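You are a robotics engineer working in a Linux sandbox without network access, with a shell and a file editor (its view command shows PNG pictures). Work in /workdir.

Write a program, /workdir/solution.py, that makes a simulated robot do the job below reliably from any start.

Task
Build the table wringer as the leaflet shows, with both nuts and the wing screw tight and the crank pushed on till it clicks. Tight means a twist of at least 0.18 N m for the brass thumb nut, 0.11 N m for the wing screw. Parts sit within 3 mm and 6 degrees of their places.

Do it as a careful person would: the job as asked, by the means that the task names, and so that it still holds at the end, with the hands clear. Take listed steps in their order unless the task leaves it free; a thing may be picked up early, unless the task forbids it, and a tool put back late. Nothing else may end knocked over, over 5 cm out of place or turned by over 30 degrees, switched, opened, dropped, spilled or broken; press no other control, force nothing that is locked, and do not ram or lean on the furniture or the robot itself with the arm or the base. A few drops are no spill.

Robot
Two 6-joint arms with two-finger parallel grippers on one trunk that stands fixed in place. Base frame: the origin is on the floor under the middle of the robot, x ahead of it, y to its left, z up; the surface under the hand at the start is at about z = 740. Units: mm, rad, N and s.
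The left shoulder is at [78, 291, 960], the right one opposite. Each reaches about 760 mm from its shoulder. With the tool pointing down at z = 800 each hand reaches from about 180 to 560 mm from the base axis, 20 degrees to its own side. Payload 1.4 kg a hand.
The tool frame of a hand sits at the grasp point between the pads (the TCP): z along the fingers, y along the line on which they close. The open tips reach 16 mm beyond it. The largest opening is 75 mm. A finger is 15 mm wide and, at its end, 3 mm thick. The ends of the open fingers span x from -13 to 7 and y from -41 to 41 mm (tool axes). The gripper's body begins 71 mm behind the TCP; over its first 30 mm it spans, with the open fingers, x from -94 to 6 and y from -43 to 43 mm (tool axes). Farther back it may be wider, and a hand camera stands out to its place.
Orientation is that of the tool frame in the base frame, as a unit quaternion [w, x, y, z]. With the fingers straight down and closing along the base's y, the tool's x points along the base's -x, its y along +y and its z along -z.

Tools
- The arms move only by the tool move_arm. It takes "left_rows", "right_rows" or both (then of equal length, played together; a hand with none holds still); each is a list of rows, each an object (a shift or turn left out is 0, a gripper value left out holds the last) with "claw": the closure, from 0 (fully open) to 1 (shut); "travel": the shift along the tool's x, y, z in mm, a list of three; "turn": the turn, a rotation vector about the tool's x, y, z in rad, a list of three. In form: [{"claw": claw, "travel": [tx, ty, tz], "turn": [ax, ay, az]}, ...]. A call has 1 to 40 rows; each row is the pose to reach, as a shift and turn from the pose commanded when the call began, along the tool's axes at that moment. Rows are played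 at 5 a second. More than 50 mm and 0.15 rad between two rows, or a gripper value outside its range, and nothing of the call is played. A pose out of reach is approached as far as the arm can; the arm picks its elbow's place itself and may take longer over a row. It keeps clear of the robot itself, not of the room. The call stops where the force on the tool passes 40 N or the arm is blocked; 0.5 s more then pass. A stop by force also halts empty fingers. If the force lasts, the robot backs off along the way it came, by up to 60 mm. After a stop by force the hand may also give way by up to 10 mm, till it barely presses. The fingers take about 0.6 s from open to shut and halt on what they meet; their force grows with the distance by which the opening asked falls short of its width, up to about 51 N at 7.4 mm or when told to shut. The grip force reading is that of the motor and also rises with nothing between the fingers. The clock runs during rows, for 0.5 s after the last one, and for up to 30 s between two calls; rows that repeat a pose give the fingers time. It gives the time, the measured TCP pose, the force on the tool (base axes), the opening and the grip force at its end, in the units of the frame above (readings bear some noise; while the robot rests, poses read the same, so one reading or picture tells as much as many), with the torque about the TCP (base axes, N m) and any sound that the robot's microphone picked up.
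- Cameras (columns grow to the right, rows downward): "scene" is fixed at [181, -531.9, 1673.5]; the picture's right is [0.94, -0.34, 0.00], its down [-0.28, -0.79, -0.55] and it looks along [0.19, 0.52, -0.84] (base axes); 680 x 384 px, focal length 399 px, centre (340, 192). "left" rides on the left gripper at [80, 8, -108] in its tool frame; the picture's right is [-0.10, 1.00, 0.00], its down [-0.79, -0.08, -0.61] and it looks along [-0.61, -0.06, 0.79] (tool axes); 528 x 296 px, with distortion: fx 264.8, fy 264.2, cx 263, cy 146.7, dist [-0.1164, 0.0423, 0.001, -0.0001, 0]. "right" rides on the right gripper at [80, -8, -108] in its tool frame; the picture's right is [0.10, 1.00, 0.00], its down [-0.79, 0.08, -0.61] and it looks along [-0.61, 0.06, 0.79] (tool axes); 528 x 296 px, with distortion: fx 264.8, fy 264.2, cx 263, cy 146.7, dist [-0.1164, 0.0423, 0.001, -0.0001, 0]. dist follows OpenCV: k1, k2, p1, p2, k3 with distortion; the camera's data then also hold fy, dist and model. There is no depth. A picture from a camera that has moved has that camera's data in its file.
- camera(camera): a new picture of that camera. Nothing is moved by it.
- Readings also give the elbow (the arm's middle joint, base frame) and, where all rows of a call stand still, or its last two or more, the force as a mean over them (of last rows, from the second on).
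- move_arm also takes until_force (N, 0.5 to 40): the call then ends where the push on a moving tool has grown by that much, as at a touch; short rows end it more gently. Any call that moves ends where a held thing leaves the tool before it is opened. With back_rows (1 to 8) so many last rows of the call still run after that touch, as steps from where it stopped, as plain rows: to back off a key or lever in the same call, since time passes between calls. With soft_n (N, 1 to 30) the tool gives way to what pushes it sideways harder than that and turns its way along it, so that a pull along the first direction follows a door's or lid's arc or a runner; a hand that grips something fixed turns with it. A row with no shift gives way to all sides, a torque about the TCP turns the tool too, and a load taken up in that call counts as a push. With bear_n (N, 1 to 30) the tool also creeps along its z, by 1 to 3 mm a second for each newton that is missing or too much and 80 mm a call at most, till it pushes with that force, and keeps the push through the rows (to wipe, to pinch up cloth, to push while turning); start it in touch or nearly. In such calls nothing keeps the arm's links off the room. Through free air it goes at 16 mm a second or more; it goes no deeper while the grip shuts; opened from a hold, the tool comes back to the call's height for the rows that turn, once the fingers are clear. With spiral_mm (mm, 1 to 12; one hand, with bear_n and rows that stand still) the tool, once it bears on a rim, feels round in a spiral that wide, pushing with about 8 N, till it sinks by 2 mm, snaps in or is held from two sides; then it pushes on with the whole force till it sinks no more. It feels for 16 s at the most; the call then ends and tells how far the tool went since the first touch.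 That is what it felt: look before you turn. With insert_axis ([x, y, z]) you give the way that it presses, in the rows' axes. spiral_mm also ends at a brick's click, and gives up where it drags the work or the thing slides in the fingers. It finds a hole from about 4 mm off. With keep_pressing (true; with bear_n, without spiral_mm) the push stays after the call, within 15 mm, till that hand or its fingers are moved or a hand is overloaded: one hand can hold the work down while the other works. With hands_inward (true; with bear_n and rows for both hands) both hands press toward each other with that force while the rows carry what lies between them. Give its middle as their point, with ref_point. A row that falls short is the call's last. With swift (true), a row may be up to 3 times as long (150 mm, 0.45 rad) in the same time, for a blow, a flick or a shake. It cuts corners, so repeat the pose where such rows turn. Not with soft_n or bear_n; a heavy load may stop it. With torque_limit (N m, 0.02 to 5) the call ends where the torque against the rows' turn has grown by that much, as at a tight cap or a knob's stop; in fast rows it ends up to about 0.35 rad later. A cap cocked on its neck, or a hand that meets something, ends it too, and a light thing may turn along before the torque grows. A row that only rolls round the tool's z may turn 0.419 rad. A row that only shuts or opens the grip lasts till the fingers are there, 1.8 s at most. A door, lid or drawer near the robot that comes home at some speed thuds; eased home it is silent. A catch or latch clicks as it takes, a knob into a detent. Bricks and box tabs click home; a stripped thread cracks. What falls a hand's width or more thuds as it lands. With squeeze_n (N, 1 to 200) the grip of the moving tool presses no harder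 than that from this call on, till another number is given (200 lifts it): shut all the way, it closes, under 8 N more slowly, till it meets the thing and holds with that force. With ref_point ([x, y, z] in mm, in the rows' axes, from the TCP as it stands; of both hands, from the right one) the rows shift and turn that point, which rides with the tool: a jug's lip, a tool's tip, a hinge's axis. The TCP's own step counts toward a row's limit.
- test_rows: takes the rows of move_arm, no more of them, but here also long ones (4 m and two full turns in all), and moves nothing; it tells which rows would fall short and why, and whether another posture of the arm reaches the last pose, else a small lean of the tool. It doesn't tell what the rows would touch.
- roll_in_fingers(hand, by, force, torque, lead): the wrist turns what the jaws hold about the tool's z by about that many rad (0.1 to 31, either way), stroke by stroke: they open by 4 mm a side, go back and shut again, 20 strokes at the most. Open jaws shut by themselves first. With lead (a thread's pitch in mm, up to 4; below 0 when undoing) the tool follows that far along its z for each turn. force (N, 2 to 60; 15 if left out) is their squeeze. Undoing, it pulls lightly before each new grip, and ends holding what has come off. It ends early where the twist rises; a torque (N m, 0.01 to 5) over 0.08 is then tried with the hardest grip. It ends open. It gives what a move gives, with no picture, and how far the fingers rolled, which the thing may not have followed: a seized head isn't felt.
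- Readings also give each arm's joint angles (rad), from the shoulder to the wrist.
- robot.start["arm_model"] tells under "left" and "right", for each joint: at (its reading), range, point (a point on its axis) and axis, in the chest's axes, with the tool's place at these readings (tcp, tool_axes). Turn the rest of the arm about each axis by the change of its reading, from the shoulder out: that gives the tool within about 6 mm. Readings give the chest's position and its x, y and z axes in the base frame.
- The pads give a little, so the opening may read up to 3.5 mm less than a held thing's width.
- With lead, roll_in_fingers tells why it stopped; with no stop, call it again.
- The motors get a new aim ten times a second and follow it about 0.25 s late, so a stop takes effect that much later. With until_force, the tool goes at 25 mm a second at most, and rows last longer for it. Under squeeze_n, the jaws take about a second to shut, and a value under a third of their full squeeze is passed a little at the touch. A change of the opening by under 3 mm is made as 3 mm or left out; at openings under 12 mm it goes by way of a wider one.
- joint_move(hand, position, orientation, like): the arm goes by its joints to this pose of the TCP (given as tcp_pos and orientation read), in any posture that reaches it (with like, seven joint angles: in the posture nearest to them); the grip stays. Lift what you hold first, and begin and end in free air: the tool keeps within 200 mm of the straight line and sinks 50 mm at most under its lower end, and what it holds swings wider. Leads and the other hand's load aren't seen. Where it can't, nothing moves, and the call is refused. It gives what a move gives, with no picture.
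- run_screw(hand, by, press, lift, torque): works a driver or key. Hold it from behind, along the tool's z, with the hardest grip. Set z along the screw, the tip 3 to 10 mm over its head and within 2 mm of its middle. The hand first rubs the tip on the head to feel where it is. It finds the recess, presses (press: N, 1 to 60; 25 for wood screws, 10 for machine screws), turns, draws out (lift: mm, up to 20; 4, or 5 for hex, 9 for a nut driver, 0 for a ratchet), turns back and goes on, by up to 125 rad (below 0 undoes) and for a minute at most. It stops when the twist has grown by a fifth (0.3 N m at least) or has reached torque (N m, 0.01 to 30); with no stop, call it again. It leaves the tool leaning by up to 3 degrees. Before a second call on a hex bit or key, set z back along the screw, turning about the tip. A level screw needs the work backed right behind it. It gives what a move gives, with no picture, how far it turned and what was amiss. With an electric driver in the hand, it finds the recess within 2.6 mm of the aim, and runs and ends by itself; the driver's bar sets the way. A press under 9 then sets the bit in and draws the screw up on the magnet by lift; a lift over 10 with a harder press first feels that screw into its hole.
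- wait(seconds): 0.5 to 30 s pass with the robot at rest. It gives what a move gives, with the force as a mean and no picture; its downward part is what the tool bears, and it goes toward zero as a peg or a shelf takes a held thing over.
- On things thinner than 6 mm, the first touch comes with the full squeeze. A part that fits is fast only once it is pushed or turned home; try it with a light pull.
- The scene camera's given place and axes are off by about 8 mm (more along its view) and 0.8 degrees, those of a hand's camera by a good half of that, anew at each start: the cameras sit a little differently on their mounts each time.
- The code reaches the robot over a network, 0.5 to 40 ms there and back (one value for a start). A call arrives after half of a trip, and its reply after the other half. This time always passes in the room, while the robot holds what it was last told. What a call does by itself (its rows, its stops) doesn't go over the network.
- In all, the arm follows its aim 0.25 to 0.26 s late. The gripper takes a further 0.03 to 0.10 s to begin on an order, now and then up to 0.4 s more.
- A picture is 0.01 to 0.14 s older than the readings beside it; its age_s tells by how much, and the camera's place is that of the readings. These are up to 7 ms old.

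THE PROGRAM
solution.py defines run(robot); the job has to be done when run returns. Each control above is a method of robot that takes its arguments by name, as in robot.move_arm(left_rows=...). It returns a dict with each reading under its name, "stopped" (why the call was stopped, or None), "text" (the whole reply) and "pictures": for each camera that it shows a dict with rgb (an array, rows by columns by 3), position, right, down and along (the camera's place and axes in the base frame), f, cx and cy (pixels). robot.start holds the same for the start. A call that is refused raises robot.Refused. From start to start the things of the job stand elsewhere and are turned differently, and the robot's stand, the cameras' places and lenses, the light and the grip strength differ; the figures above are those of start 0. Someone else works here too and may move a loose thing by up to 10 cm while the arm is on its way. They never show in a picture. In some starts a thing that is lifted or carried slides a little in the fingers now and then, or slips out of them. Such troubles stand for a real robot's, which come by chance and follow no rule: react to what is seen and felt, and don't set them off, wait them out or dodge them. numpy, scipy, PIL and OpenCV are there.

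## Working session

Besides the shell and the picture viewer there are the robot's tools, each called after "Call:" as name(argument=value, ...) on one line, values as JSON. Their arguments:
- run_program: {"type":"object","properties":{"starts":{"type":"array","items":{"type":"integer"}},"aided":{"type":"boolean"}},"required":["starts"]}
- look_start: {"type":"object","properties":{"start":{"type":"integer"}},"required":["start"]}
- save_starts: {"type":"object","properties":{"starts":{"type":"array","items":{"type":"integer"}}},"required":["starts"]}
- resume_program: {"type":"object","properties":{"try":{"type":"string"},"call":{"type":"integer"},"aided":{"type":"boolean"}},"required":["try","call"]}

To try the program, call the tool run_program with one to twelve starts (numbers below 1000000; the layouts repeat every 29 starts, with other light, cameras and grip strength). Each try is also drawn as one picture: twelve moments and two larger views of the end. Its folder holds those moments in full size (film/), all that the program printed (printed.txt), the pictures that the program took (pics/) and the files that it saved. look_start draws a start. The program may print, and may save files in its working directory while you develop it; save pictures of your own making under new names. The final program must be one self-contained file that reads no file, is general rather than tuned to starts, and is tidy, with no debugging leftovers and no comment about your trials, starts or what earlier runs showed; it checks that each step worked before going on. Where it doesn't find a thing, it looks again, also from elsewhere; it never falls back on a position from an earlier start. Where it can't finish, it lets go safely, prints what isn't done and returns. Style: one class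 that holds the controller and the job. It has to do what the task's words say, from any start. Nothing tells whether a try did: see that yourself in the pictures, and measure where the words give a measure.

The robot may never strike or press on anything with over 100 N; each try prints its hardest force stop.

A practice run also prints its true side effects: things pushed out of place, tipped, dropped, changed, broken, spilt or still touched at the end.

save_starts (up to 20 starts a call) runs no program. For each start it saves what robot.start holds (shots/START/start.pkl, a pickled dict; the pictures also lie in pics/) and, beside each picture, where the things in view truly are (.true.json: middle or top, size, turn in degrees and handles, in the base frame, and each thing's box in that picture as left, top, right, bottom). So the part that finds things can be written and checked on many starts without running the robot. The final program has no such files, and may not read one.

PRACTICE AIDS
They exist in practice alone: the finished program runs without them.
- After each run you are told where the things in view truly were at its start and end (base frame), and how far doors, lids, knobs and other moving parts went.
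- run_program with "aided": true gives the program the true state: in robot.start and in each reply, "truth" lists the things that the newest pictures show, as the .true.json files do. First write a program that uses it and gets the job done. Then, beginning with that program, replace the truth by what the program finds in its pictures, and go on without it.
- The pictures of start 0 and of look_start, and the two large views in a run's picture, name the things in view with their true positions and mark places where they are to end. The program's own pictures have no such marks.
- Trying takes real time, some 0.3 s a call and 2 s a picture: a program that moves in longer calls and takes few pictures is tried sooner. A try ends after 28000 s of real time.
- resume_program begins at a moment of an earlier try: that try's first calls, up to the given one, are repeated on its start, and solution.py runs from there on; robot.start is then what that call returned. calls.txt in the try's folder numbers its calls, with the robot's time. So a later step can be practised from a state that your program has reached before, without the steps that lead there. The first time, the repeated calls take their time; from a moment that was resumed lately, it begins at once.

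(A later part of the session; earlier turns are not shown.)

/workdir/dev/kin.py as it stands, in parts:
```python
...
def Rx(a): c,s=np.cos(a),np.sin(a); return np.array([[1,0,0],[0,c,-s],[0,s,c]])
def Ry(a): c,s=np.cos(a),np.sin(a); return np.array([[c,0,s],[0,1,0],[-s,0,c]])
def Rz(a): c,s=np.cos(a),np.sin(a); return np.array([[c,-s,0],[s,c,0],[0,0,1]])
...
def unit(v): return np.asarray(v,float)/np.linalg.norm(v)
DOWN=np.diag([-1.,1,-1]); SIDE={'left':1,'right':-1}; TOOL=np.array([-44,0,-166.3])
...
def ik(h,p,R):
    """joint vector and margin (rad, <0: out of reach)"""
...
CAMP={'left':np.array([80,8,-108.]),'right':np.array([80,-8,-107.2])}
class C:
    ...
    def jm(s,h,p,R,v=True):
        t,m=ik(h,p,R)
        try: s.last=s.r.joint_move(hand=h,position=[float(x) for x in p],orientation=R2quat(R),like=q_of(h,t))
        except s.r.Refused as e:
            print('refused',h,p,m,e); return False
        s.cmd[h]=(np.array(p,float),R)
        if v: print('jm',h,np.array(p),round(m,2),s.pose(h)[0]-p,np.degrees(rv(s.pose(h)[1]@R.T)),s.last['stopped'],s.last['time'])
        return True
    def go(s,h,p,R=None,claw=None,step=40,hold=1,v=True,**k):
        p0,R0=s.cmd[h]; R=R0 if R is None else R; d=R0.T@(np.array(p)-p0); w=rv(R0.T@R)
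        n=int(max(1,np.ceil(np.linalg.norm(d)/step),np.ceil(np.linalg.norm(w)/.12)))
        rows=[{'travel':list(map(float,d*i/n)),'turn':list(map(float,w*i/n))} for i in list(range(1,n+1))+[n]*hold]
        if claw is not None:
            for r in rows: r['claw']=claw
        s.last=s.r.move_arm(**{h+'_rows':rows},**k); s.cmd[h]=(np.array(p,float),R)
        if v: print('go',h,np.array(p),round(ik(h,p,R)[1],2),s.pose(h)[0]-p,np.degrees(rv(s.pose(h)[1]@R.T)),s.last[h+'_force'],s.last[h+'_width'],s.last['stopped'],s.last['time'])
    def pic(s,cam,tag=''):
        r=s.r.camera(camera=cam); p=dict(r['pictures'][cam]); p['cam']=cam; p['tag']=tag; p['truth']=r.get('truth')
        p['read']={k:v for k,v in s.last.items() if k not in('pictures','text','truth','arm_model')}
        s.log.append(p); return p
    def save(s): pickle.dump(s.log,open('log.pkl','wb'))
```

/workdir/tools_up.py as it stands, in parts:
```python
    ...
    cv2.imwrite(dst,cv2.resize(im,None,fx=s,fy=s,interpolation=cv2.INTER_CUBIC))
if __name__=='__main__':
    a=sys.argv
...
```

View /workdir/tmp/a.png

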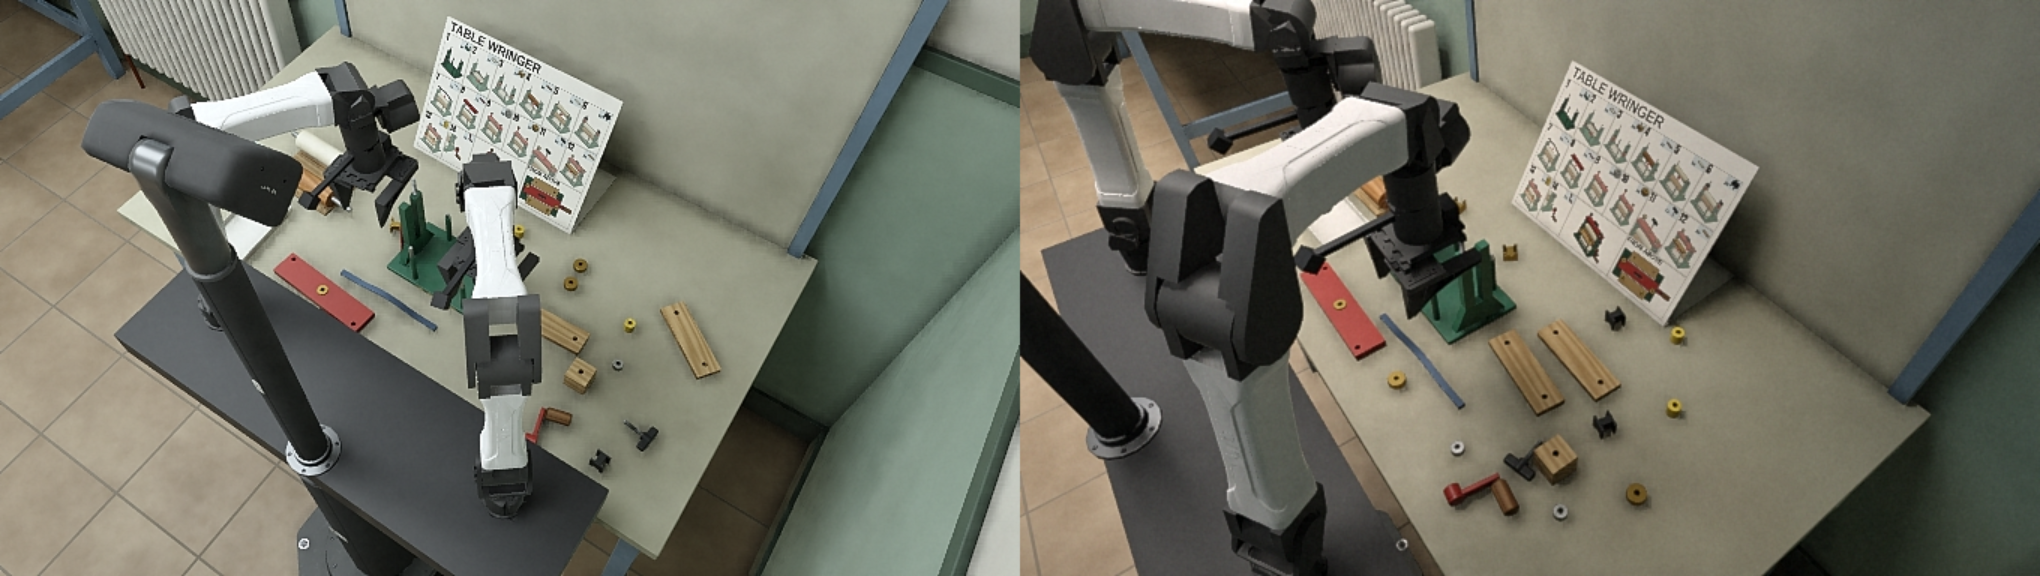

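```bash
cd /workdir; cat > solution.py <<'E'
import sys; sys.path.insert(0,'/workdir/dev')
from kin import *
def run(robot):
    c=C(robot)
    sc=robot.start['pictures']['scene']
    def ray(u,v): return sc['along']+sc['right']*(u/1.5-sc['cx'])/sc['f']+sc['down']*(v/1.5-sc['cy'])/sc['f']
    def hit(u,v,z=740):
        d=ray(u,v); return sc['position']+d*(z-sc['position'][2])/d[2]
    A,B=hit(416,147),hit(573,233); T=hit(448,16,998)
    e=unit(B-A); up=unit(T-A-e*((T-A)@e)); n=np.cross(e,up); W=420;H=298
    print(A,B,T,n)
    rng=np.random.default_rng(0)
    hand=np.array([[x,y,z] for x,y,z in [(0,41,16),(0,-41,16),(-94,50,-71),(-94,-50,-71),(10,50,-71),(10,-50,-71),(95,0,-100),(-44,0,-120),(-44,0,-170),(-44,0,-240)]],float)
    for h,cols in (('left',(.09,.25,.42)),('right',(.91,.75,.58))):
      for fx in cols:
        for fy in (.76,.48,.17):
          P=A+e*W*fx+up*H*fy; best=None
          for i in range(6000):
            R=Rz(rng.uniform(-1,1))@Ry(-rng.uniform(.6,2))@Rz(rng.uniform(-.5,.5))@DOWN
            look=np.array([-np.sin(.33),0,np.cos(.33)]); d=rng.uniform(140,330)
            p=P-R@(look*d)-R@CAMP[h]
            t,m=ik(h,p,R)
            if m<.1: continue
            pts=hand@R.T+p
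            if ((pts-A)@n).min()<30 or pts[:,2].min()<810: continue
            if np.any((pts[:,0]<530)&(pts[:,2]<1000)&(pts[:,1]>-110)&(pts[:,1]<230)): continue
            sco=d/abs(R@look@n)
            if best is None or sco<best[0]: best=(sco,p,R)
          if best is None: print('none',fx,fy); continue
          print(best[0])
          c.jm(h,best[1]+[-30,0,60],best[2]);c.go(h,best[1],best[2]); p=c.pic(h); p['P']=P;p['e']=e;p['up']=up;p['f2']=(fx,fy); c.go(h,best[1]+[-30,0,60],best[2],v=False)
      c.jm(h,[450,400*SIDE[h],1100],Ry(-1)@DOWN)
    c.save()
E
```

```text
(no output)
```

Call:
run_program(starts=[21])

```text
start 21: the program ran to its end; ended at 67 s after 74 calls; force stops 0; side effects: none; picture: runs/005_start21/film.png
truly, at the start (base frame, mm): wringer frame middle [419.0, 57.0, 849.0], turned -91.0 degrees; drip pan middle [268.0, 479.0, 750.0], turned -177.0 degrees; bronze bearing middle [446.0, 225.0, 751.0], turned -62.0 degrees; pressure block middle [318.0, -142.0, 753.0], turned -71.0 degrees; bronze bearing middle [587.0, 146.0, 751.0], turned -21.0 degrees; pressure block middle [235.0, -387.0, 753.0], turned -5.0 degrees; wooden roller middle [421.0, 444.0, 770.0], turned -3.0 degrees; top roller middle [503.0, 449.0, 770.0], turned 177.0 degrees; leaf spring middle [294.0, 130.0, 750.0], turned -90.0 degrees; top beam middle [234.0, 245.0, 750.0], turned -95.0 degrees; steel collar middle [421.0, -321.0, 746.0], turned -27.0 degrees; feed board middle [420.0, -165.0, 746.0], turned -88.0 degrees; cloth guide middle [506.0, -299.0, 751.0], turned -73.0 degrees; steel collar middle [188.0, -5.0, 746.0], turned 85.0 degrees; feed board middle [547.0, -410.0, 746.0], turned -127.0 degrees; cloth guide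 middle [575.0, 2.0, 751.0], turned -126.0 degrees
truly, at the end (base frame, mm): wringer frame middle [419.0, 57.0, 849.0], turned -91.0 degrees; drip pan middle [268.0, 479.0, 750.0], turned -177.0 degrees; bronze bearing middle [446.0, 225.0, 751.0], turned -62.0 degrees; bronze bearing middle [587.0, 146.0, 751.0], turned -21.0 degrees; pressure block middle [235.0, -387.0, 753.0], turned -5.0 degrees; wooden roller middle [421.0, 444.0, 770.0], turned -3.0 degrees; top roller middle [503.0, 449.0, 770.0], turned 177.0 degrees; leaf spring middle [294.0, 130.0, 750.0], turned -90.0 degrees; top beam middle [234.0, 245.0, 750.0], turned -95.0 degrees; steel collar middle [421.0, -321.0, 746.0], turned -27.0 degrees; feed board middle [420.0, -165.0, 746.0], turned -88.0 degrees; feed board middle [547.0, -410.0, 746.0], turned -127.0 degrees; cloth guide middle [575.0, 2.0, 751.0], turned -126.0 degrees; brass thumb nut middle [525.0, -154.0, 748.0], turned 163.0 degrees; brass thumb nut middle [573.0, -147.0, 748.0], turned 180.0 degrees; wing screw middle [323.0, -416.0, 748.0], turned -8.0 degrees
1 971.6 ] 0.18 [ 6.3  -8.11  6.5 ] [-3.41 -2.17  0.02] None 26.5
go left [701.3  178.51 911.6 ] 0.11 [-2.8  -0.31  0.8 ] [-0.12  0.72  0.29] [-15.7, 3.5, -0.7] 75.1 None 27.6
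181.89057332324222
jm left [615.74 189.1  891.26] 1.26 [-5.84  2.2  -8.36] [0.63 2.41 0.98] None 30.4
go left [645.74 189.1  831.26] 1.09 [-3.74  0.9  -0.26] [0.2  0.79 0.7 ] [-8.2, 2.2, 2.1] 75.1 None 31.5
jm left [ 450  400 1100] 0.99 [7.4 6.5 6.7] [ 2.33 -2.04  0.75] None 33.8
202.32676209514025
jm right [ 697.07  -11.03 1031.73] 0.22 [ -7.07   1.33 -10.73] [-0.2   3.26  0.86] None 35.5
go right [727.07 -11.03 971.73] 0.14 [-2.57 -0.37 -1.03] [-0.07  0.63 -0.66] [-13.7, -6.0, -0.5] 75.1 None 36.6
183.68583916373572
jm right [658.39  -7.28 967.59] 0.35 [ 2.71  1.88 -1.89] [ 0.03 -0.48  0.8 ] None 38.8
go right [688.39  -7.28 907.59] 0.25 [-2.19 -0.42  0.21] [-0.16  0.43 -0.35] [-13.0, -6.7, 1.0] 75.1 None 40.0
245.03789908774164
jm right [604.61 -16.42 904.95] 0.31 [ 6.39 -0.68  5.85] [ 1.51 -1.15 -3.84] None 42.5
go right [634.61 -16.42 844.95] 0.2 [-2.41 -2.28 -0.55] [-0.36  0.4  -0.81] [-13.5, -6.3, 0.6] 75.1 None 43.6
240.75381368497344
jm right [ 684.29   39.91 1025.7 ] 0.36 [ -3.59  -1.21 -15.3 ] [-4.35  1.76  1.8 ] None 46.1
go right [714.29  39.91 965.7 ] 0.24 [-0.59 -1.91 -2.  ] [-0.87  0.65 -0.65] [-13.5, -7.3, 0.5] 75.1 None 47.2
202.50824534410694
jm right [645.33  56.49 966.04] 0.25 [ 1.37 10.01  8.06] [ 0.54 -1.4   3.43] None 49.5
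go right [675.33  56.49 906.04] 0.15 [-1.43 -2.19 -1.44] [-0.63  0.48 -0.51] [-12.9, -8.3, 0.3] 75.1 None 50.6
241.02634703701895
jm right [603.39  49.85 894.  ] 0.46 [ 2.51 -2.75 -3.1 ] [ 1.47  0.5  -3.86] None 53.2
go right [633.39  49.85 834.  ] 0.31 [-2.59 -3.15 -0.5 ] [-0.23  0.58 -0.72] [-12.0, -6.6, 1.6] 75.1 None 54.3
287.2172818614369
jm right [ 641.75  110.88 1022.11] 0.22 [-4.05  2.72 -2.51] [-3.39  0.2   2.68] None 56.8
go right [671.75 110.88 962.11] 0.14 [-0.35 -2.18 -1.41] [-0.88  0.42 -0.64] [-12.9, -9.6, 1.3] 75.1 None 57.9
239.39557188268572
jm right [628.75 108.61 965.39] 0.28 [ 3.15 -1.61 -0.59] [ 0.63 -0.69 -1.73] None 60.1
go right [658.75 108.61 905.39] 0.17 [-0.15 -0.91  1.81] [-0.04  0.18 -0.59] [-13.2, -10.1, 1.1] 75.1 None 61.3
322.2698395848662
jm right [600.39  99.54 896.24] 0.3 [ 4.41 -0.64  5.26] [ 1.73  0.24 -3.47] None 63.7
go right [630.39  99.54 836.24] 0.15 [ 1.71 -0.24  2.56] [ 0.07 -0.16 -0.67] [-13.7, -8.6, 2.5] 75.1 None 64.8
jm right [ 450 -400 1100] 0.99 [ 3.7 -4.7  2.6] [-1.63 -0.5  -0.37] None 67.5
```

```bash
cd /workdir; cat > dev/lf.py <<'E'
import cv2,pickle,numpy as np
L=pickle.load(open('runs/005_start21/log.pkl','rb'))
def proj(p,X):
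    d=X-p['position']; z=d@p['along']; x=d@p['right']/z; y=d@p['down']/z; k=p['dist']; r=x*x+y*y; g=1+k[0]*r+k[1]*r*r
    return p['cx']+p['f']*(x*g+2*k[2]*x*y),p['cy']+p['fy']*(y*g+k[2]*(r+2*y*y))
T={}
for p in L:
    u,v=np.meshgrid(np.arange(-60,60,.18),np.arange(-60,60,.18))
    X=p['P']+u[...,None]*p['e']-v[...,None]*p['up']
    a,b=proj(p,X)
    T[p['f2']]=cv2.remap(p['rgb'][...,::-1],a.astype('f4'),b.astype('f4'),cv2.INTER_LANCZOS4)
xs=sorted({k[0] for k in T}); 
cv2.imwrite('tmp/a.png',np.vstack([np.hstack([T[x,y] for x in xs[i:i+3]]) for y in (.76,) for i in (0,3)]))
cv2.imwrite('tmp/b.png',np.vstack([np.hstack([T[x,y] for x in xs[i:i+3]]) for y in (.48,) for i in (0,3)]))
cv2.imwrite('tmp/c.png',np.vstack([np.hstack([T[x,y] for x in xs[i:i+3]]) for y in (.17,) for i in (0,3)]))
E
python3 dev/lf.py
```

```text
(no output)
```

View /workdir/tmp/a.png

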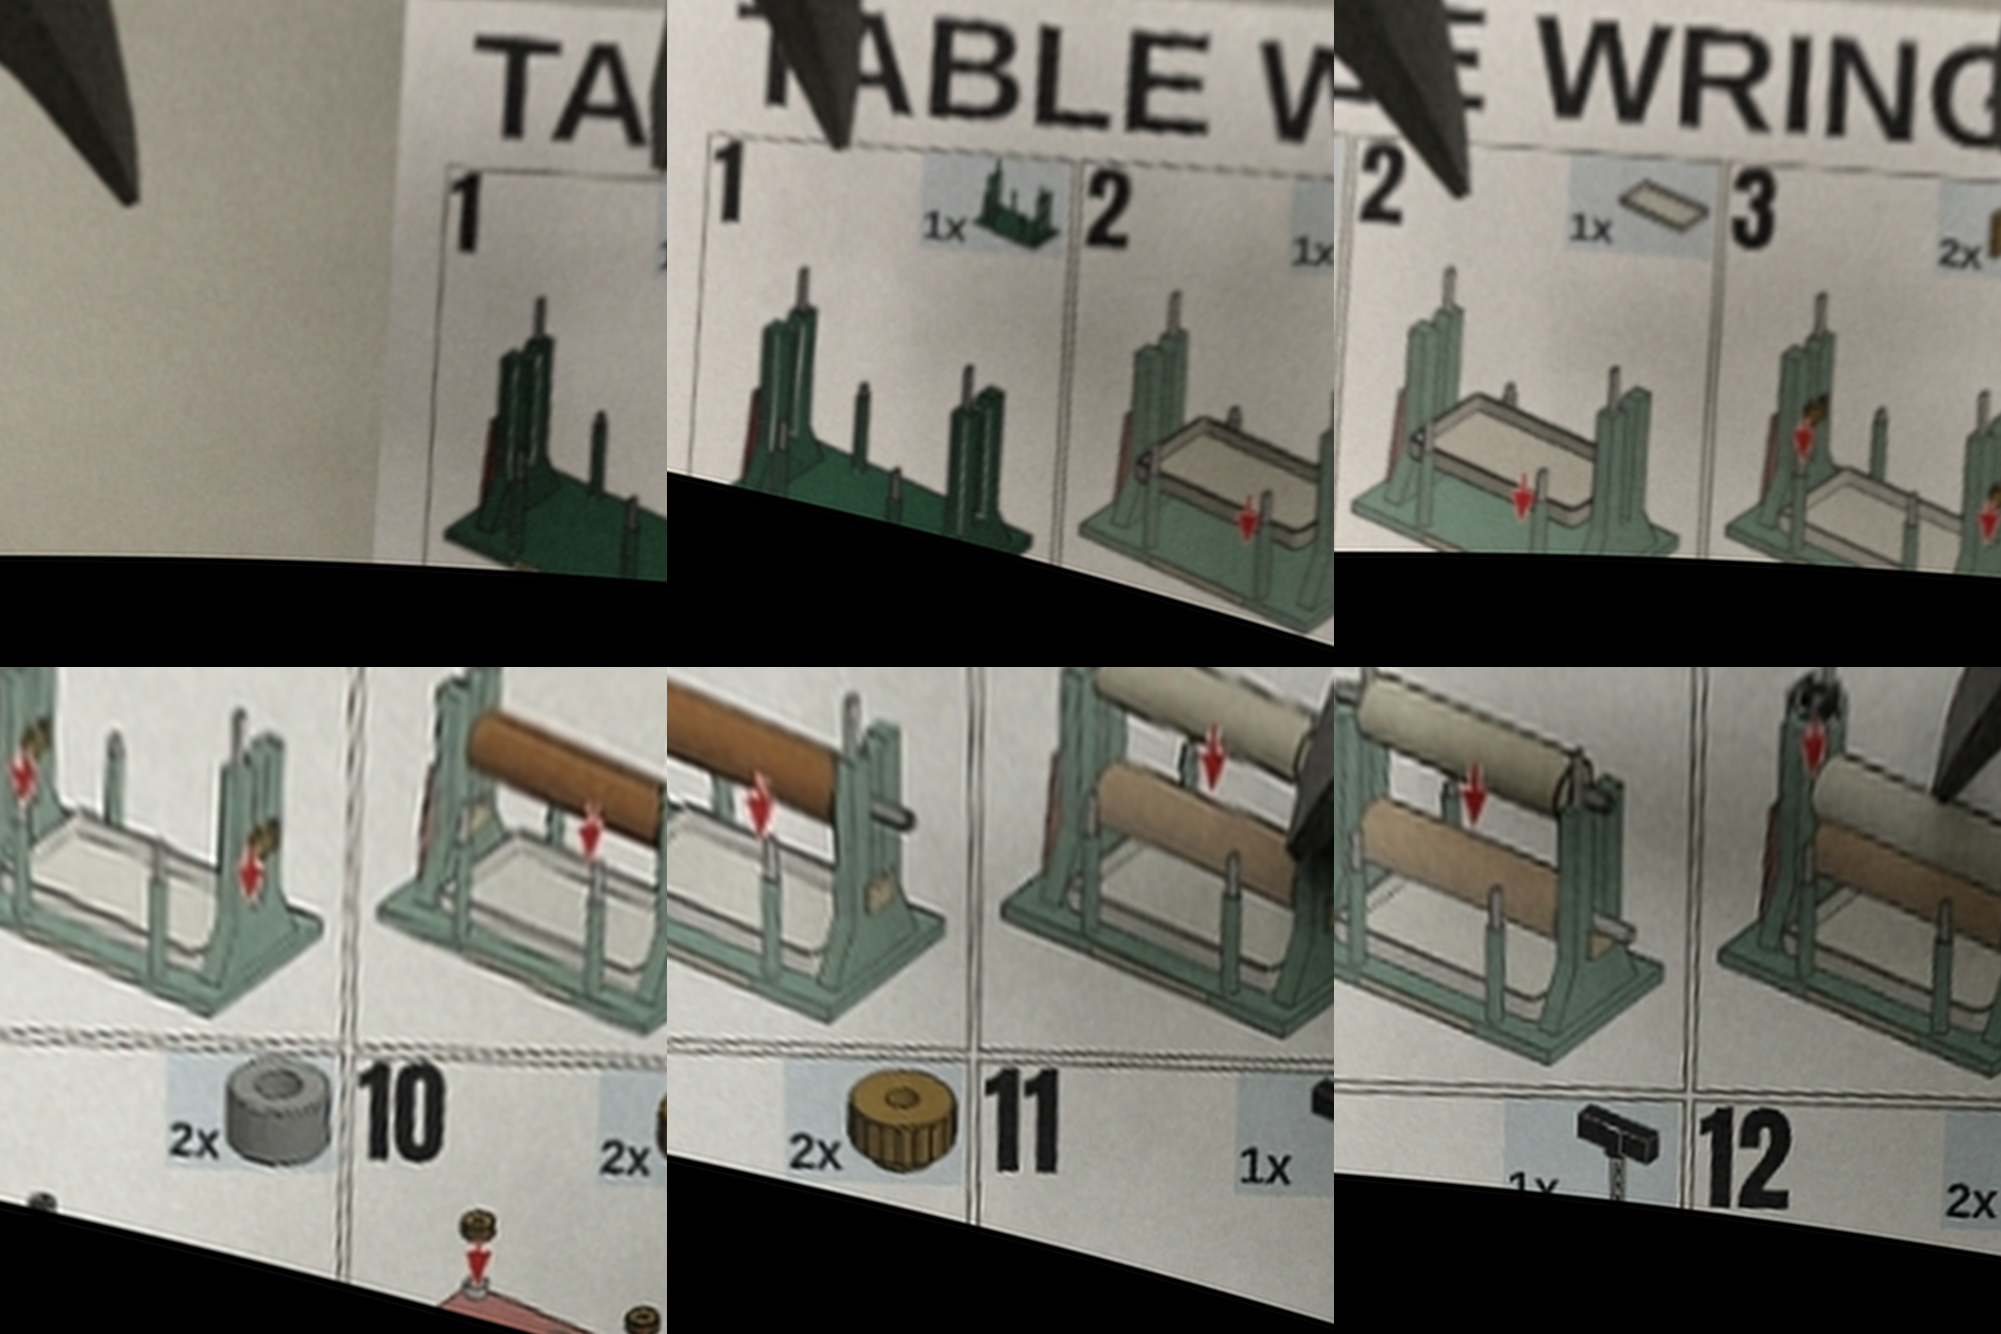

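View /workdir/tmp/b.png

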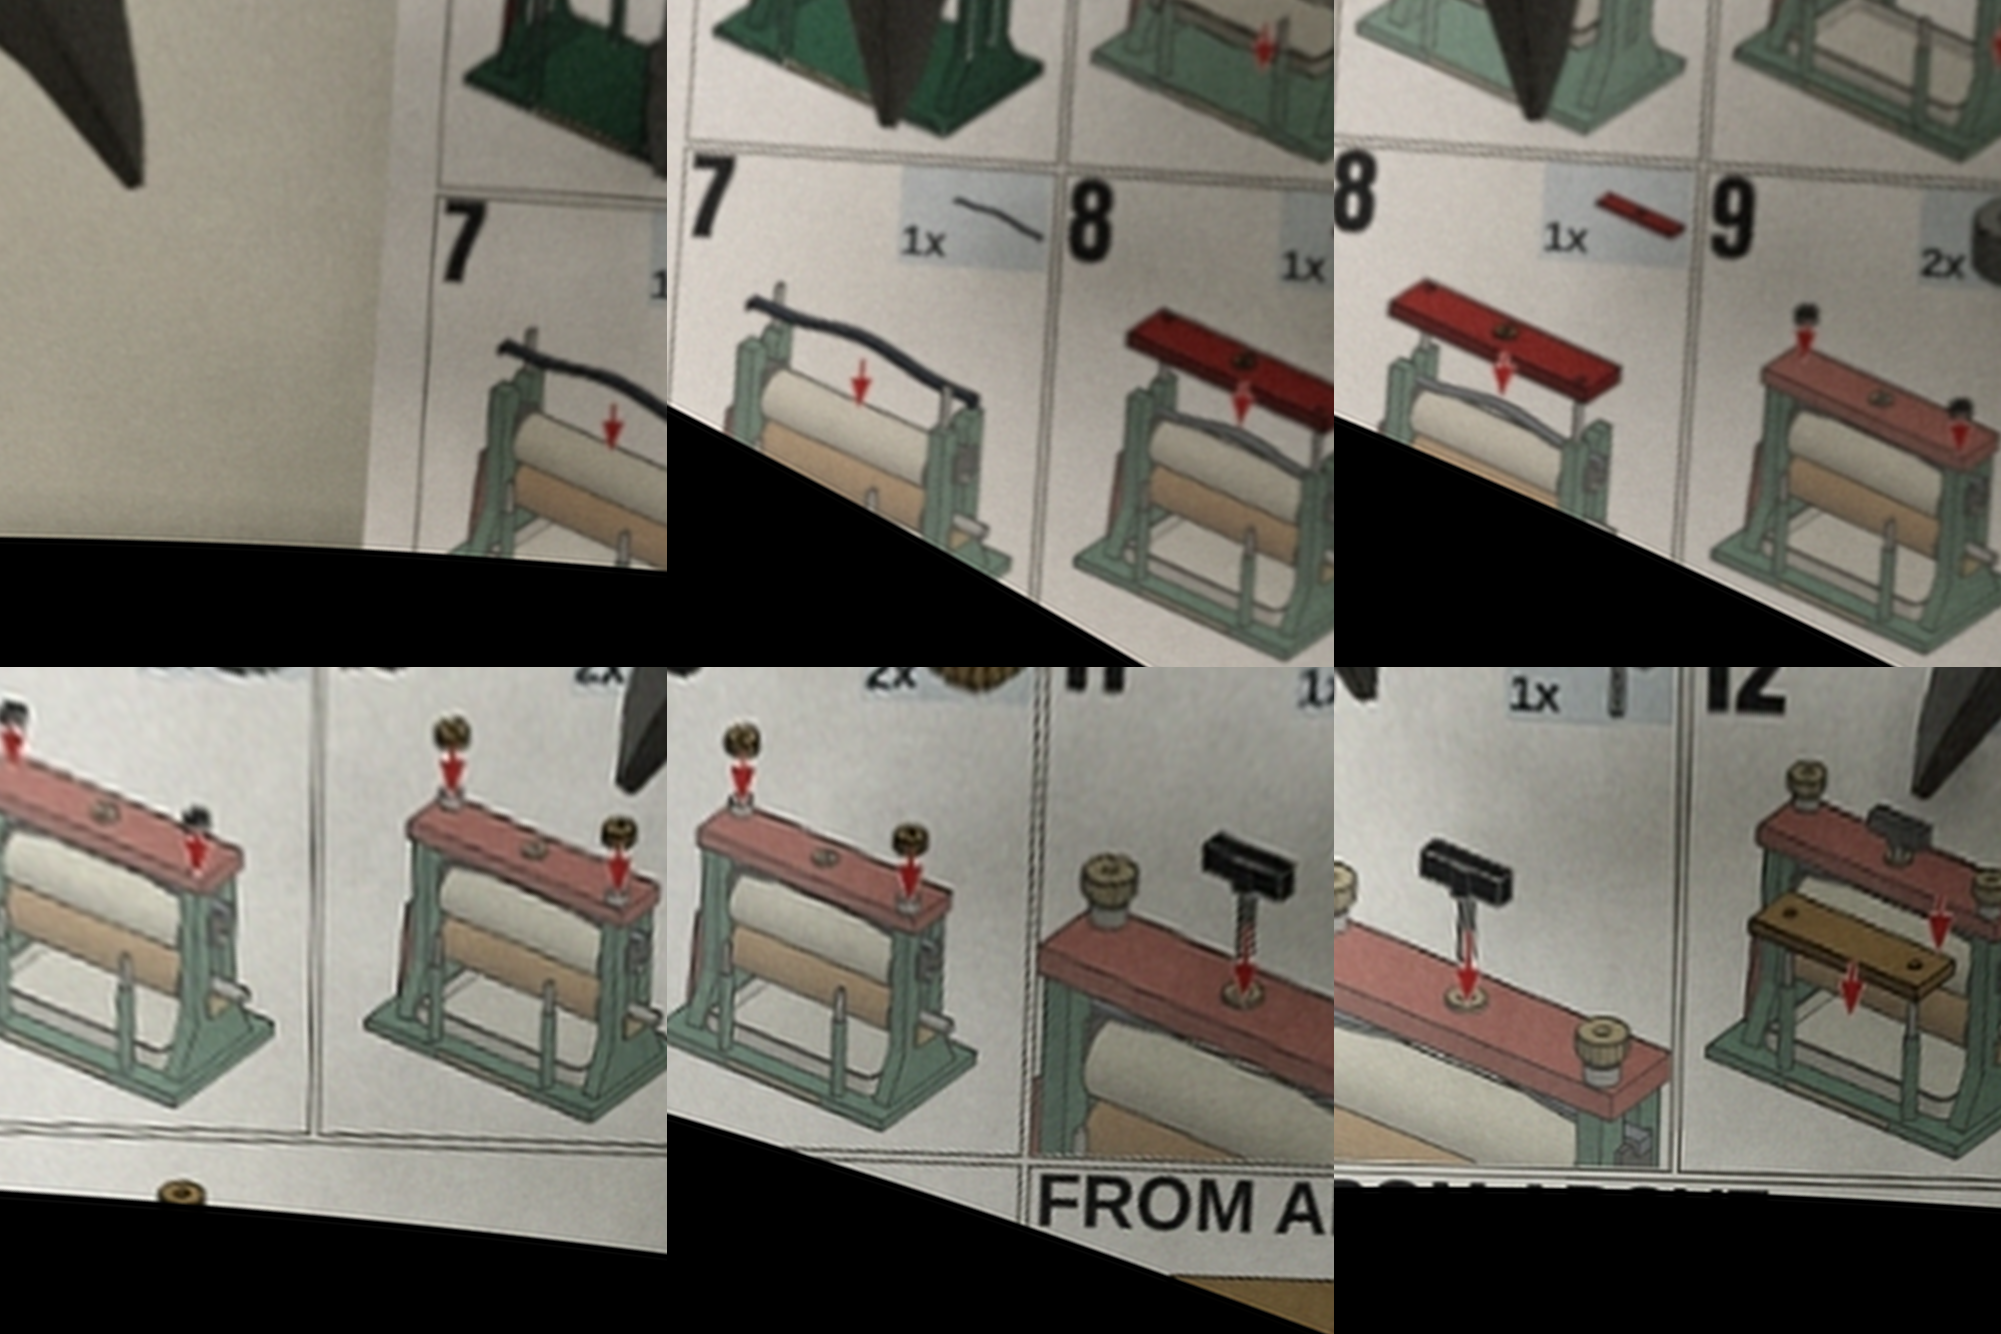

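View /workdir/tmp/c.png

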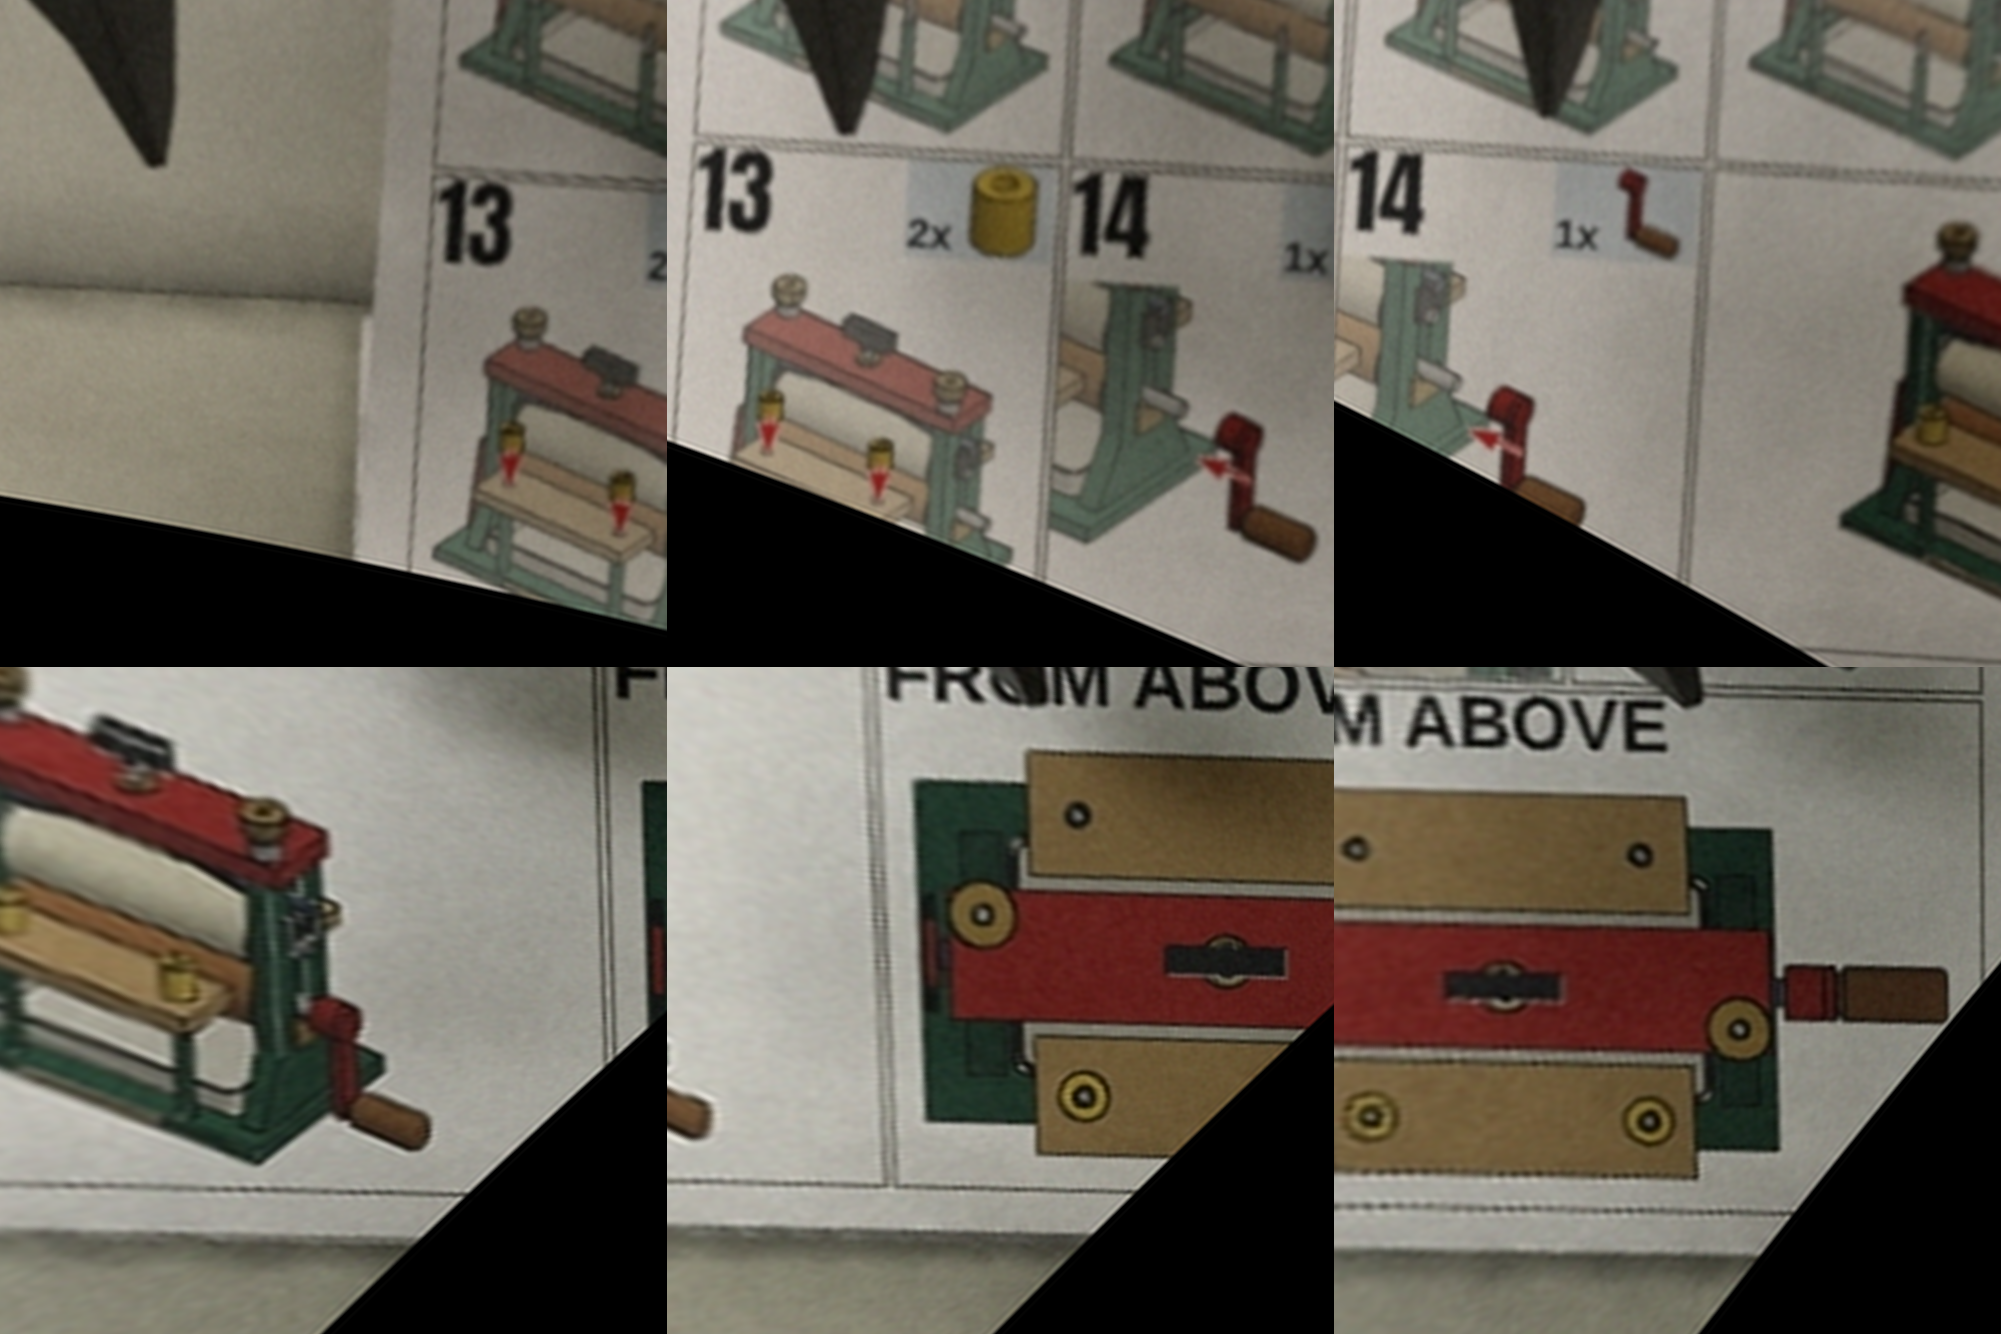

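```bash
cd /workdir
cat >> dev/kin.py <<'E'
HAND=np.array([(0,41,16),(0,-41,16),(-45,50,-30),(-45,-50,-30),(-94,50,-71),(-94,-50,-71),(10,50,-71),(10,-50,-71),(-44,0,-71),(95,0,-95),(45,0,-100),(-44,0,-120),(-44,0,-170),(-44,0,-240)],float)
def view(h,P,d,dirn,F,rng,look=.42,N=1500):
    """tool pose that sees P from distance d, as near as can be along dirn; F=(x,y,yaw) of frame"""
    best=None; lk=np.array([-np.sin(look),0,np.cos(look)]); dirn=unit(dirn)
    for i in range(N):
        R=Rz(rng.uniform(-1.5,1.5))@Ry(-rng.uniform(-.3,1.6))@Rx(rng.uniform(-.8,.8))@Rz(rng.uniform(-1.8,1.8))@DOWN
        s=-(R@lk)@dirn
        if best is not None and s>best[0]: continue
        p=P-R@(lk*d)-R@CAMP[h]; t,m=ik(h,p,R)
        if m<.15: continue
        pts=HAND@R.T+p
        if pts[:,2].min()<790 or pts[:,0].min()<170 or (pts[:,0]>F[0]+170).any(): continue
        l=(pts-[F[0],F[1],740])@Rz(F[2])
        if np.any((abs(l[:,0])<150)&(abs(l[:,1])<95)&(l[:,2]<140))or np.any((abs(l[:,0])<150)&(abs(l[:,0])>50)&(abs(l[:,1])<70)&(l[:,2]<250)): continue
        best=(s,p,R)
    return best
def safe(c,h,p,R):
    p0,R0=c.cmd[h]
    def up(p,R):
        for z in np.arange(max(p[2],1040),p[2]-1,-10):
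            if ik(h,[p[0],p[1],z],R)[1]>.05: return [p[0],p[1],z]
        return p
    c.go(h,up(p0,R0),v=False); c.jm(h,up(p,R),R,v=False); c.go(h,p,R,v=False,hold=2)
E
cat > solution.py <<'E'
import sys; sys.path.insert(0,'/workdir/dev')
from kin import *
def run(robot):
    c=C(robot); T=robot.start['truth']
    T=T['things'] if isinstance(T,dict) else T
    f=[t for t in T if t['name']=='wringer frame'][0]; F=(f['centre'][0],f['centre'][1],np.radians(f['yaw']))
    rng=np.random.default_rng(0)
    for h in ('left','right'): c.jm(h,[400,420*SIDE[h],1050],Ry(-.8)@DOWN)
    c.pic('scene')
    for h in ('left','right'):
        s=SIDE[h]
        for loc,d,dirs in (((0,0,60),420,[(0,0,-1),(.6,-s*.3,-1),(.3,-s,-1),(1,-s,-.6)]),((0,s*100,170),200,[(0,0,-1),(1,0,-1),(0,-s,-1),(.3,-s,-.3),(1,0,-.3)]),((0,s*100,60),240,[(1,0,-.6),(0,-s,-.6),(1,-s,-.6)]),((0,-s*100,80),330,[(.5,-s,-.8)])):
            for dr in dirs:
                P=np.array([F[0],F[1],740])+Rz(F[2]+np.pi/2*(1 if F[2]<0 else -1))@loc
                b=view(h,P,d,dr,F,rng)
                if b is None: continue
                safe(c,h,b[1],b[2]); c.pic(h,'frame')
        safe(c,h,[400,420*s,1050],Ry(-.8)@DOWN)
    c.save()
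E
```

```text
(no output)
```

Call:
run_program(starts=[21,6], aided=true)

```text
start 21: the program ran to its end; ended at 116 s after 113 calls; force stops 0; side effects: none; picture: runs/006_start21/film.png
truly, at the start (base frame, mm): wringer frame middle [419.0, 57.0, 849.0], turned -91.0 degrees; drip pan middle [268.0, 479.0, 750.0], turned -177.0 degrees; bronze bearing middle [446.0, 225.0, 751.0], turned -62.0 degrees; pressure block middle [318.0, -142.0, 753.0], turned -71.0 degrees; bronze bearing middle [587.0, 146.0, 751.0], turned -21.0 degrees; pressure block middle [235.0, -387.0, 753.0], turned -5.0 degrees; wooden roller middle [421.0, 444.0, 770.0], turned -3.0 degrees; top roller middle [503.0, 449.0, 770.0], turned 177.0 degrees; leaf spring middle [294.0, 130.0, 750.0], turned -90.0 degrees; top beam middle [234.0, 245.0, 750.0], turned -95.0 degrees; steel collar middle [421.0, -321.0, 746.0], turned -27.0 degrees; feed board middle [420.0, -165.0, 746.0], turned -88.0 degrees; cloth guide middle [506.0, -299.0, 751.0], turned -73.0 degrees; steel collar middle [188.0, -5.0, 746.0], turned 85.0 degrees; feed board middle [547.0, -410.0, 746.0], turned -127.0 degrees; cloth guide middle [575.0, 2.0, 751.0], turned -126.0 degrees
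truly, at the end (base frame, mm): wringer frame middle [419.0, 57.0, 849.0], turned -91.0 degrees; drip pan middle [268.0, 479.0, 750.0], turned -177.0 degrees; bronze bearing middle [446.0, 225.0, 751.0], turned -62.0 degrees; pressure block middle [318.0, -142.0, 753.0], turned -71.0 degrees; bronze bearing middle [587.0, 146.0, 751.0], turned -21.0 degrees; pressure block middle [235.0, -387.0, 753.0], turned -5.0 degrees; wooden roller middle [421.0, 444.0, 770.0], turned -3.0 degrees; top roller middle [503.0, 449.0, 770.0], turned 177.0 degrees; leaf spring middle [294.0, 130.0, 750.0], turned -90.0 degrees; top beam middle [234.0, 245.0, 750.0], turned -95.0 degrees; steel collar middle [421.0, -321.0, 746.0], turned -27.0 degrees; feed board middle [420.0, -165.0, 746.0], turned -88.0 degrees; steel collar middle [188.0, -5.0, 746.0], turned 85.0 degrees; feed board middle [547.0, -410.0, 746.0], turned -127.0 degrees; cloth guide middle [575.0, 2.0, 751.0], turned -126.0 degrees; brass thumb nut middle [525.0, -154.0, 748.0], turned 163.0 degrees
jm left [ 400  420 1050] 0.83 [-5.7 -0.8 -4.6] [-1.06  2.15  1.92] None 1.3
jm right [ 400 -420 1050] 0.83 [-5.  1. -4.] [ 0.8   1.89 -1.9 ] None 2.8

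start 6: the program ran to its end; ended at 115 s after 113 calls; force stops 0; side effects: none; picture: runs/006_start6/film.png
truly, at the start (base frame, mm): wringer frame middle [402.0, 94.0, 849.0], turned 91.0 degrees; drip pan middle [243.0, 402.0, 750.0], turned -179.0 degrees; bronze bearing middle [298.0, 277.0, 751.0], turned 19.0 degrees; pressure block middle [284.0, -95.0, 753.0], turned 148.0 degrees; bronze bearing middle [300.0, 488.0, 751.0], turned -81.0 degrees; pressure block middle [334.0, -383.0, 753.0], turned 50.0 degrees; wooden roller middle [411.0, 412.0, 770.0], turned -9.0 degrees; top roller middle [494.0, 410.0, 770.0], turned 171.0 degrees; leaf spring middle [297.0, 109.0, 750.0], turned -95.0 degrees; top beam middle [231.0, 155.0, 750.0], turned -93.0 degrees; steel collar middle [218.0, -58.0, 746.0], turned 95.0 degrees; feed board middle [588.0, 8.0, 746.0], turned 78.0 degrees; cloth guide middle [500.0, -359.0, 751.0], turned -139.0 degrees; steel collar middle [355.0, -86.0, 746.0], turned -165.0 degrees; feed board middle [487.0, -201.0, 746.0], turned -89.0 degrees; cloth guide middle [424.0, -378.0, 751.0], turned -104.0 degrees
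truly, at the end (base frame, mm): wringer frame middle [402.0, 94.0, 849.0], turned 91.0 degrees; drip pan middle [243.0, 402.0, 750.0], turned -179.0 degrees; bronze bearing middle [298.0, 277.0, 751.0], turned 19.0 degrees; pressure block middle [284.0, -95.0, 753.0], turned 148.0 degrees; bronze bearing middle [300.0, 488.0, 751.0], turned -81.0 degrees; pressure block middle [334.0, -383.0, 753.0], turned 50.0 degrees; wooden roller middle [413.0, 412.0, 770.0], turned 171.0 degrees; top roller middle [494.0, 410.0, 770.0], turned 171.0 degrees; leaf spring middle [297.0, 109.0, 750.0], turned -95.0 degrees; top beam middle [231.0, 155.0, 750.0], turned -93.0 degrees; steel collar middle [218.0, -58.0, 746.0], turned 95.0 degrees; feed board middle [588.0, 8.0, 746.0], turned 78.0 degrees; cloth guide middle [500.0, -359.0, 751.0], turned -139.0 degrees; steel collar middle [355.0, -86.0, 746.0], turned -165.0 degrees; feed board middle [487.0, -201.0, 746.0], turned -89.0 degrees; cloth guide middle [424.0, -378.0, 751.0], turned -104.0 degrees
jm left [ 400  420 1050] 0.83 [-5.2 -1.2 -4.4] [-1.21  2.15  1.98] None 1.4
jm right [ 400 -420 1050] 0.83 [-5.3  1.2 -4.1] [ 1.06  1.89 -1.92] None 2.7
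```

```bash
cd /workdir; cat > dev/sheet.py <<'E'
import cv2,pickle,numpy as np,sys
def sheet(ims,cols,s=1,out='/workdir/tmp/a.png',lab=None):
    o=[]
    for i,im in enumerate(ims):
        im=cv2.resize(np.ascontiguousarray(im[...,::-1]),None,fx=s,fy=s,interpolation=cv2.INTER_CUBIC)
        cv2.putText(im,str(lab[i] if lab else i),(4,18),0,.6,(255,0,255),2); o.append(im)
    H=max(i.shape[0] for i in o);W=max(i.shape[1] for i in o)
    o=[cv2.copyMakeBorder(i,0,H-i.shape[0],0,W-i.shape[1],0) for i in o]
    while len(o)%cols: o.append(o[0]*0)
    cv2.imwrite(out,np.vstack([np.hstack(o[i:i+cols]) for i in range(0,len(o),cols)]))
if __name__=='__main__':
    L=pickle.load(open(f'/workdir/runs/{sys.argv[1]}/log.pkl','rb'))
    idx=eval(sys.argv[2]); sheet([L[i]['rgb'] for i in idx],int(sys.argv[3]),float(sys.argv[4]),lab=list(idx))
E
python3 dev/sheet.py 006_start21 "range(1,25)" 4 0.9; ls -la --time-style=full-iso runs/006_start21/log.pkl runs/006_start6/log.pkl runs/006_start*/solution.py
```

```text
-rw-r--r-- 1 agent agent 13079101 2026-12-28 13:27:01.665865701 +0000 runs/006_start21/log.pkl
-rw-r--r-- 1 agent agent     1010 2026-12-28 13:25:53.431393582 +0000 runs/006_start21/solution.py
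-rw-r--r-- 1 agent agent 13079021 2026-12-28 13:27:00.501865652 +0000 runs/006_start6/log.pkl
-rw-r--r-- 1 agent agent     1010 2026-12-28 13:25:53.563486166 +0000 runs/006_start6/solution.py
```

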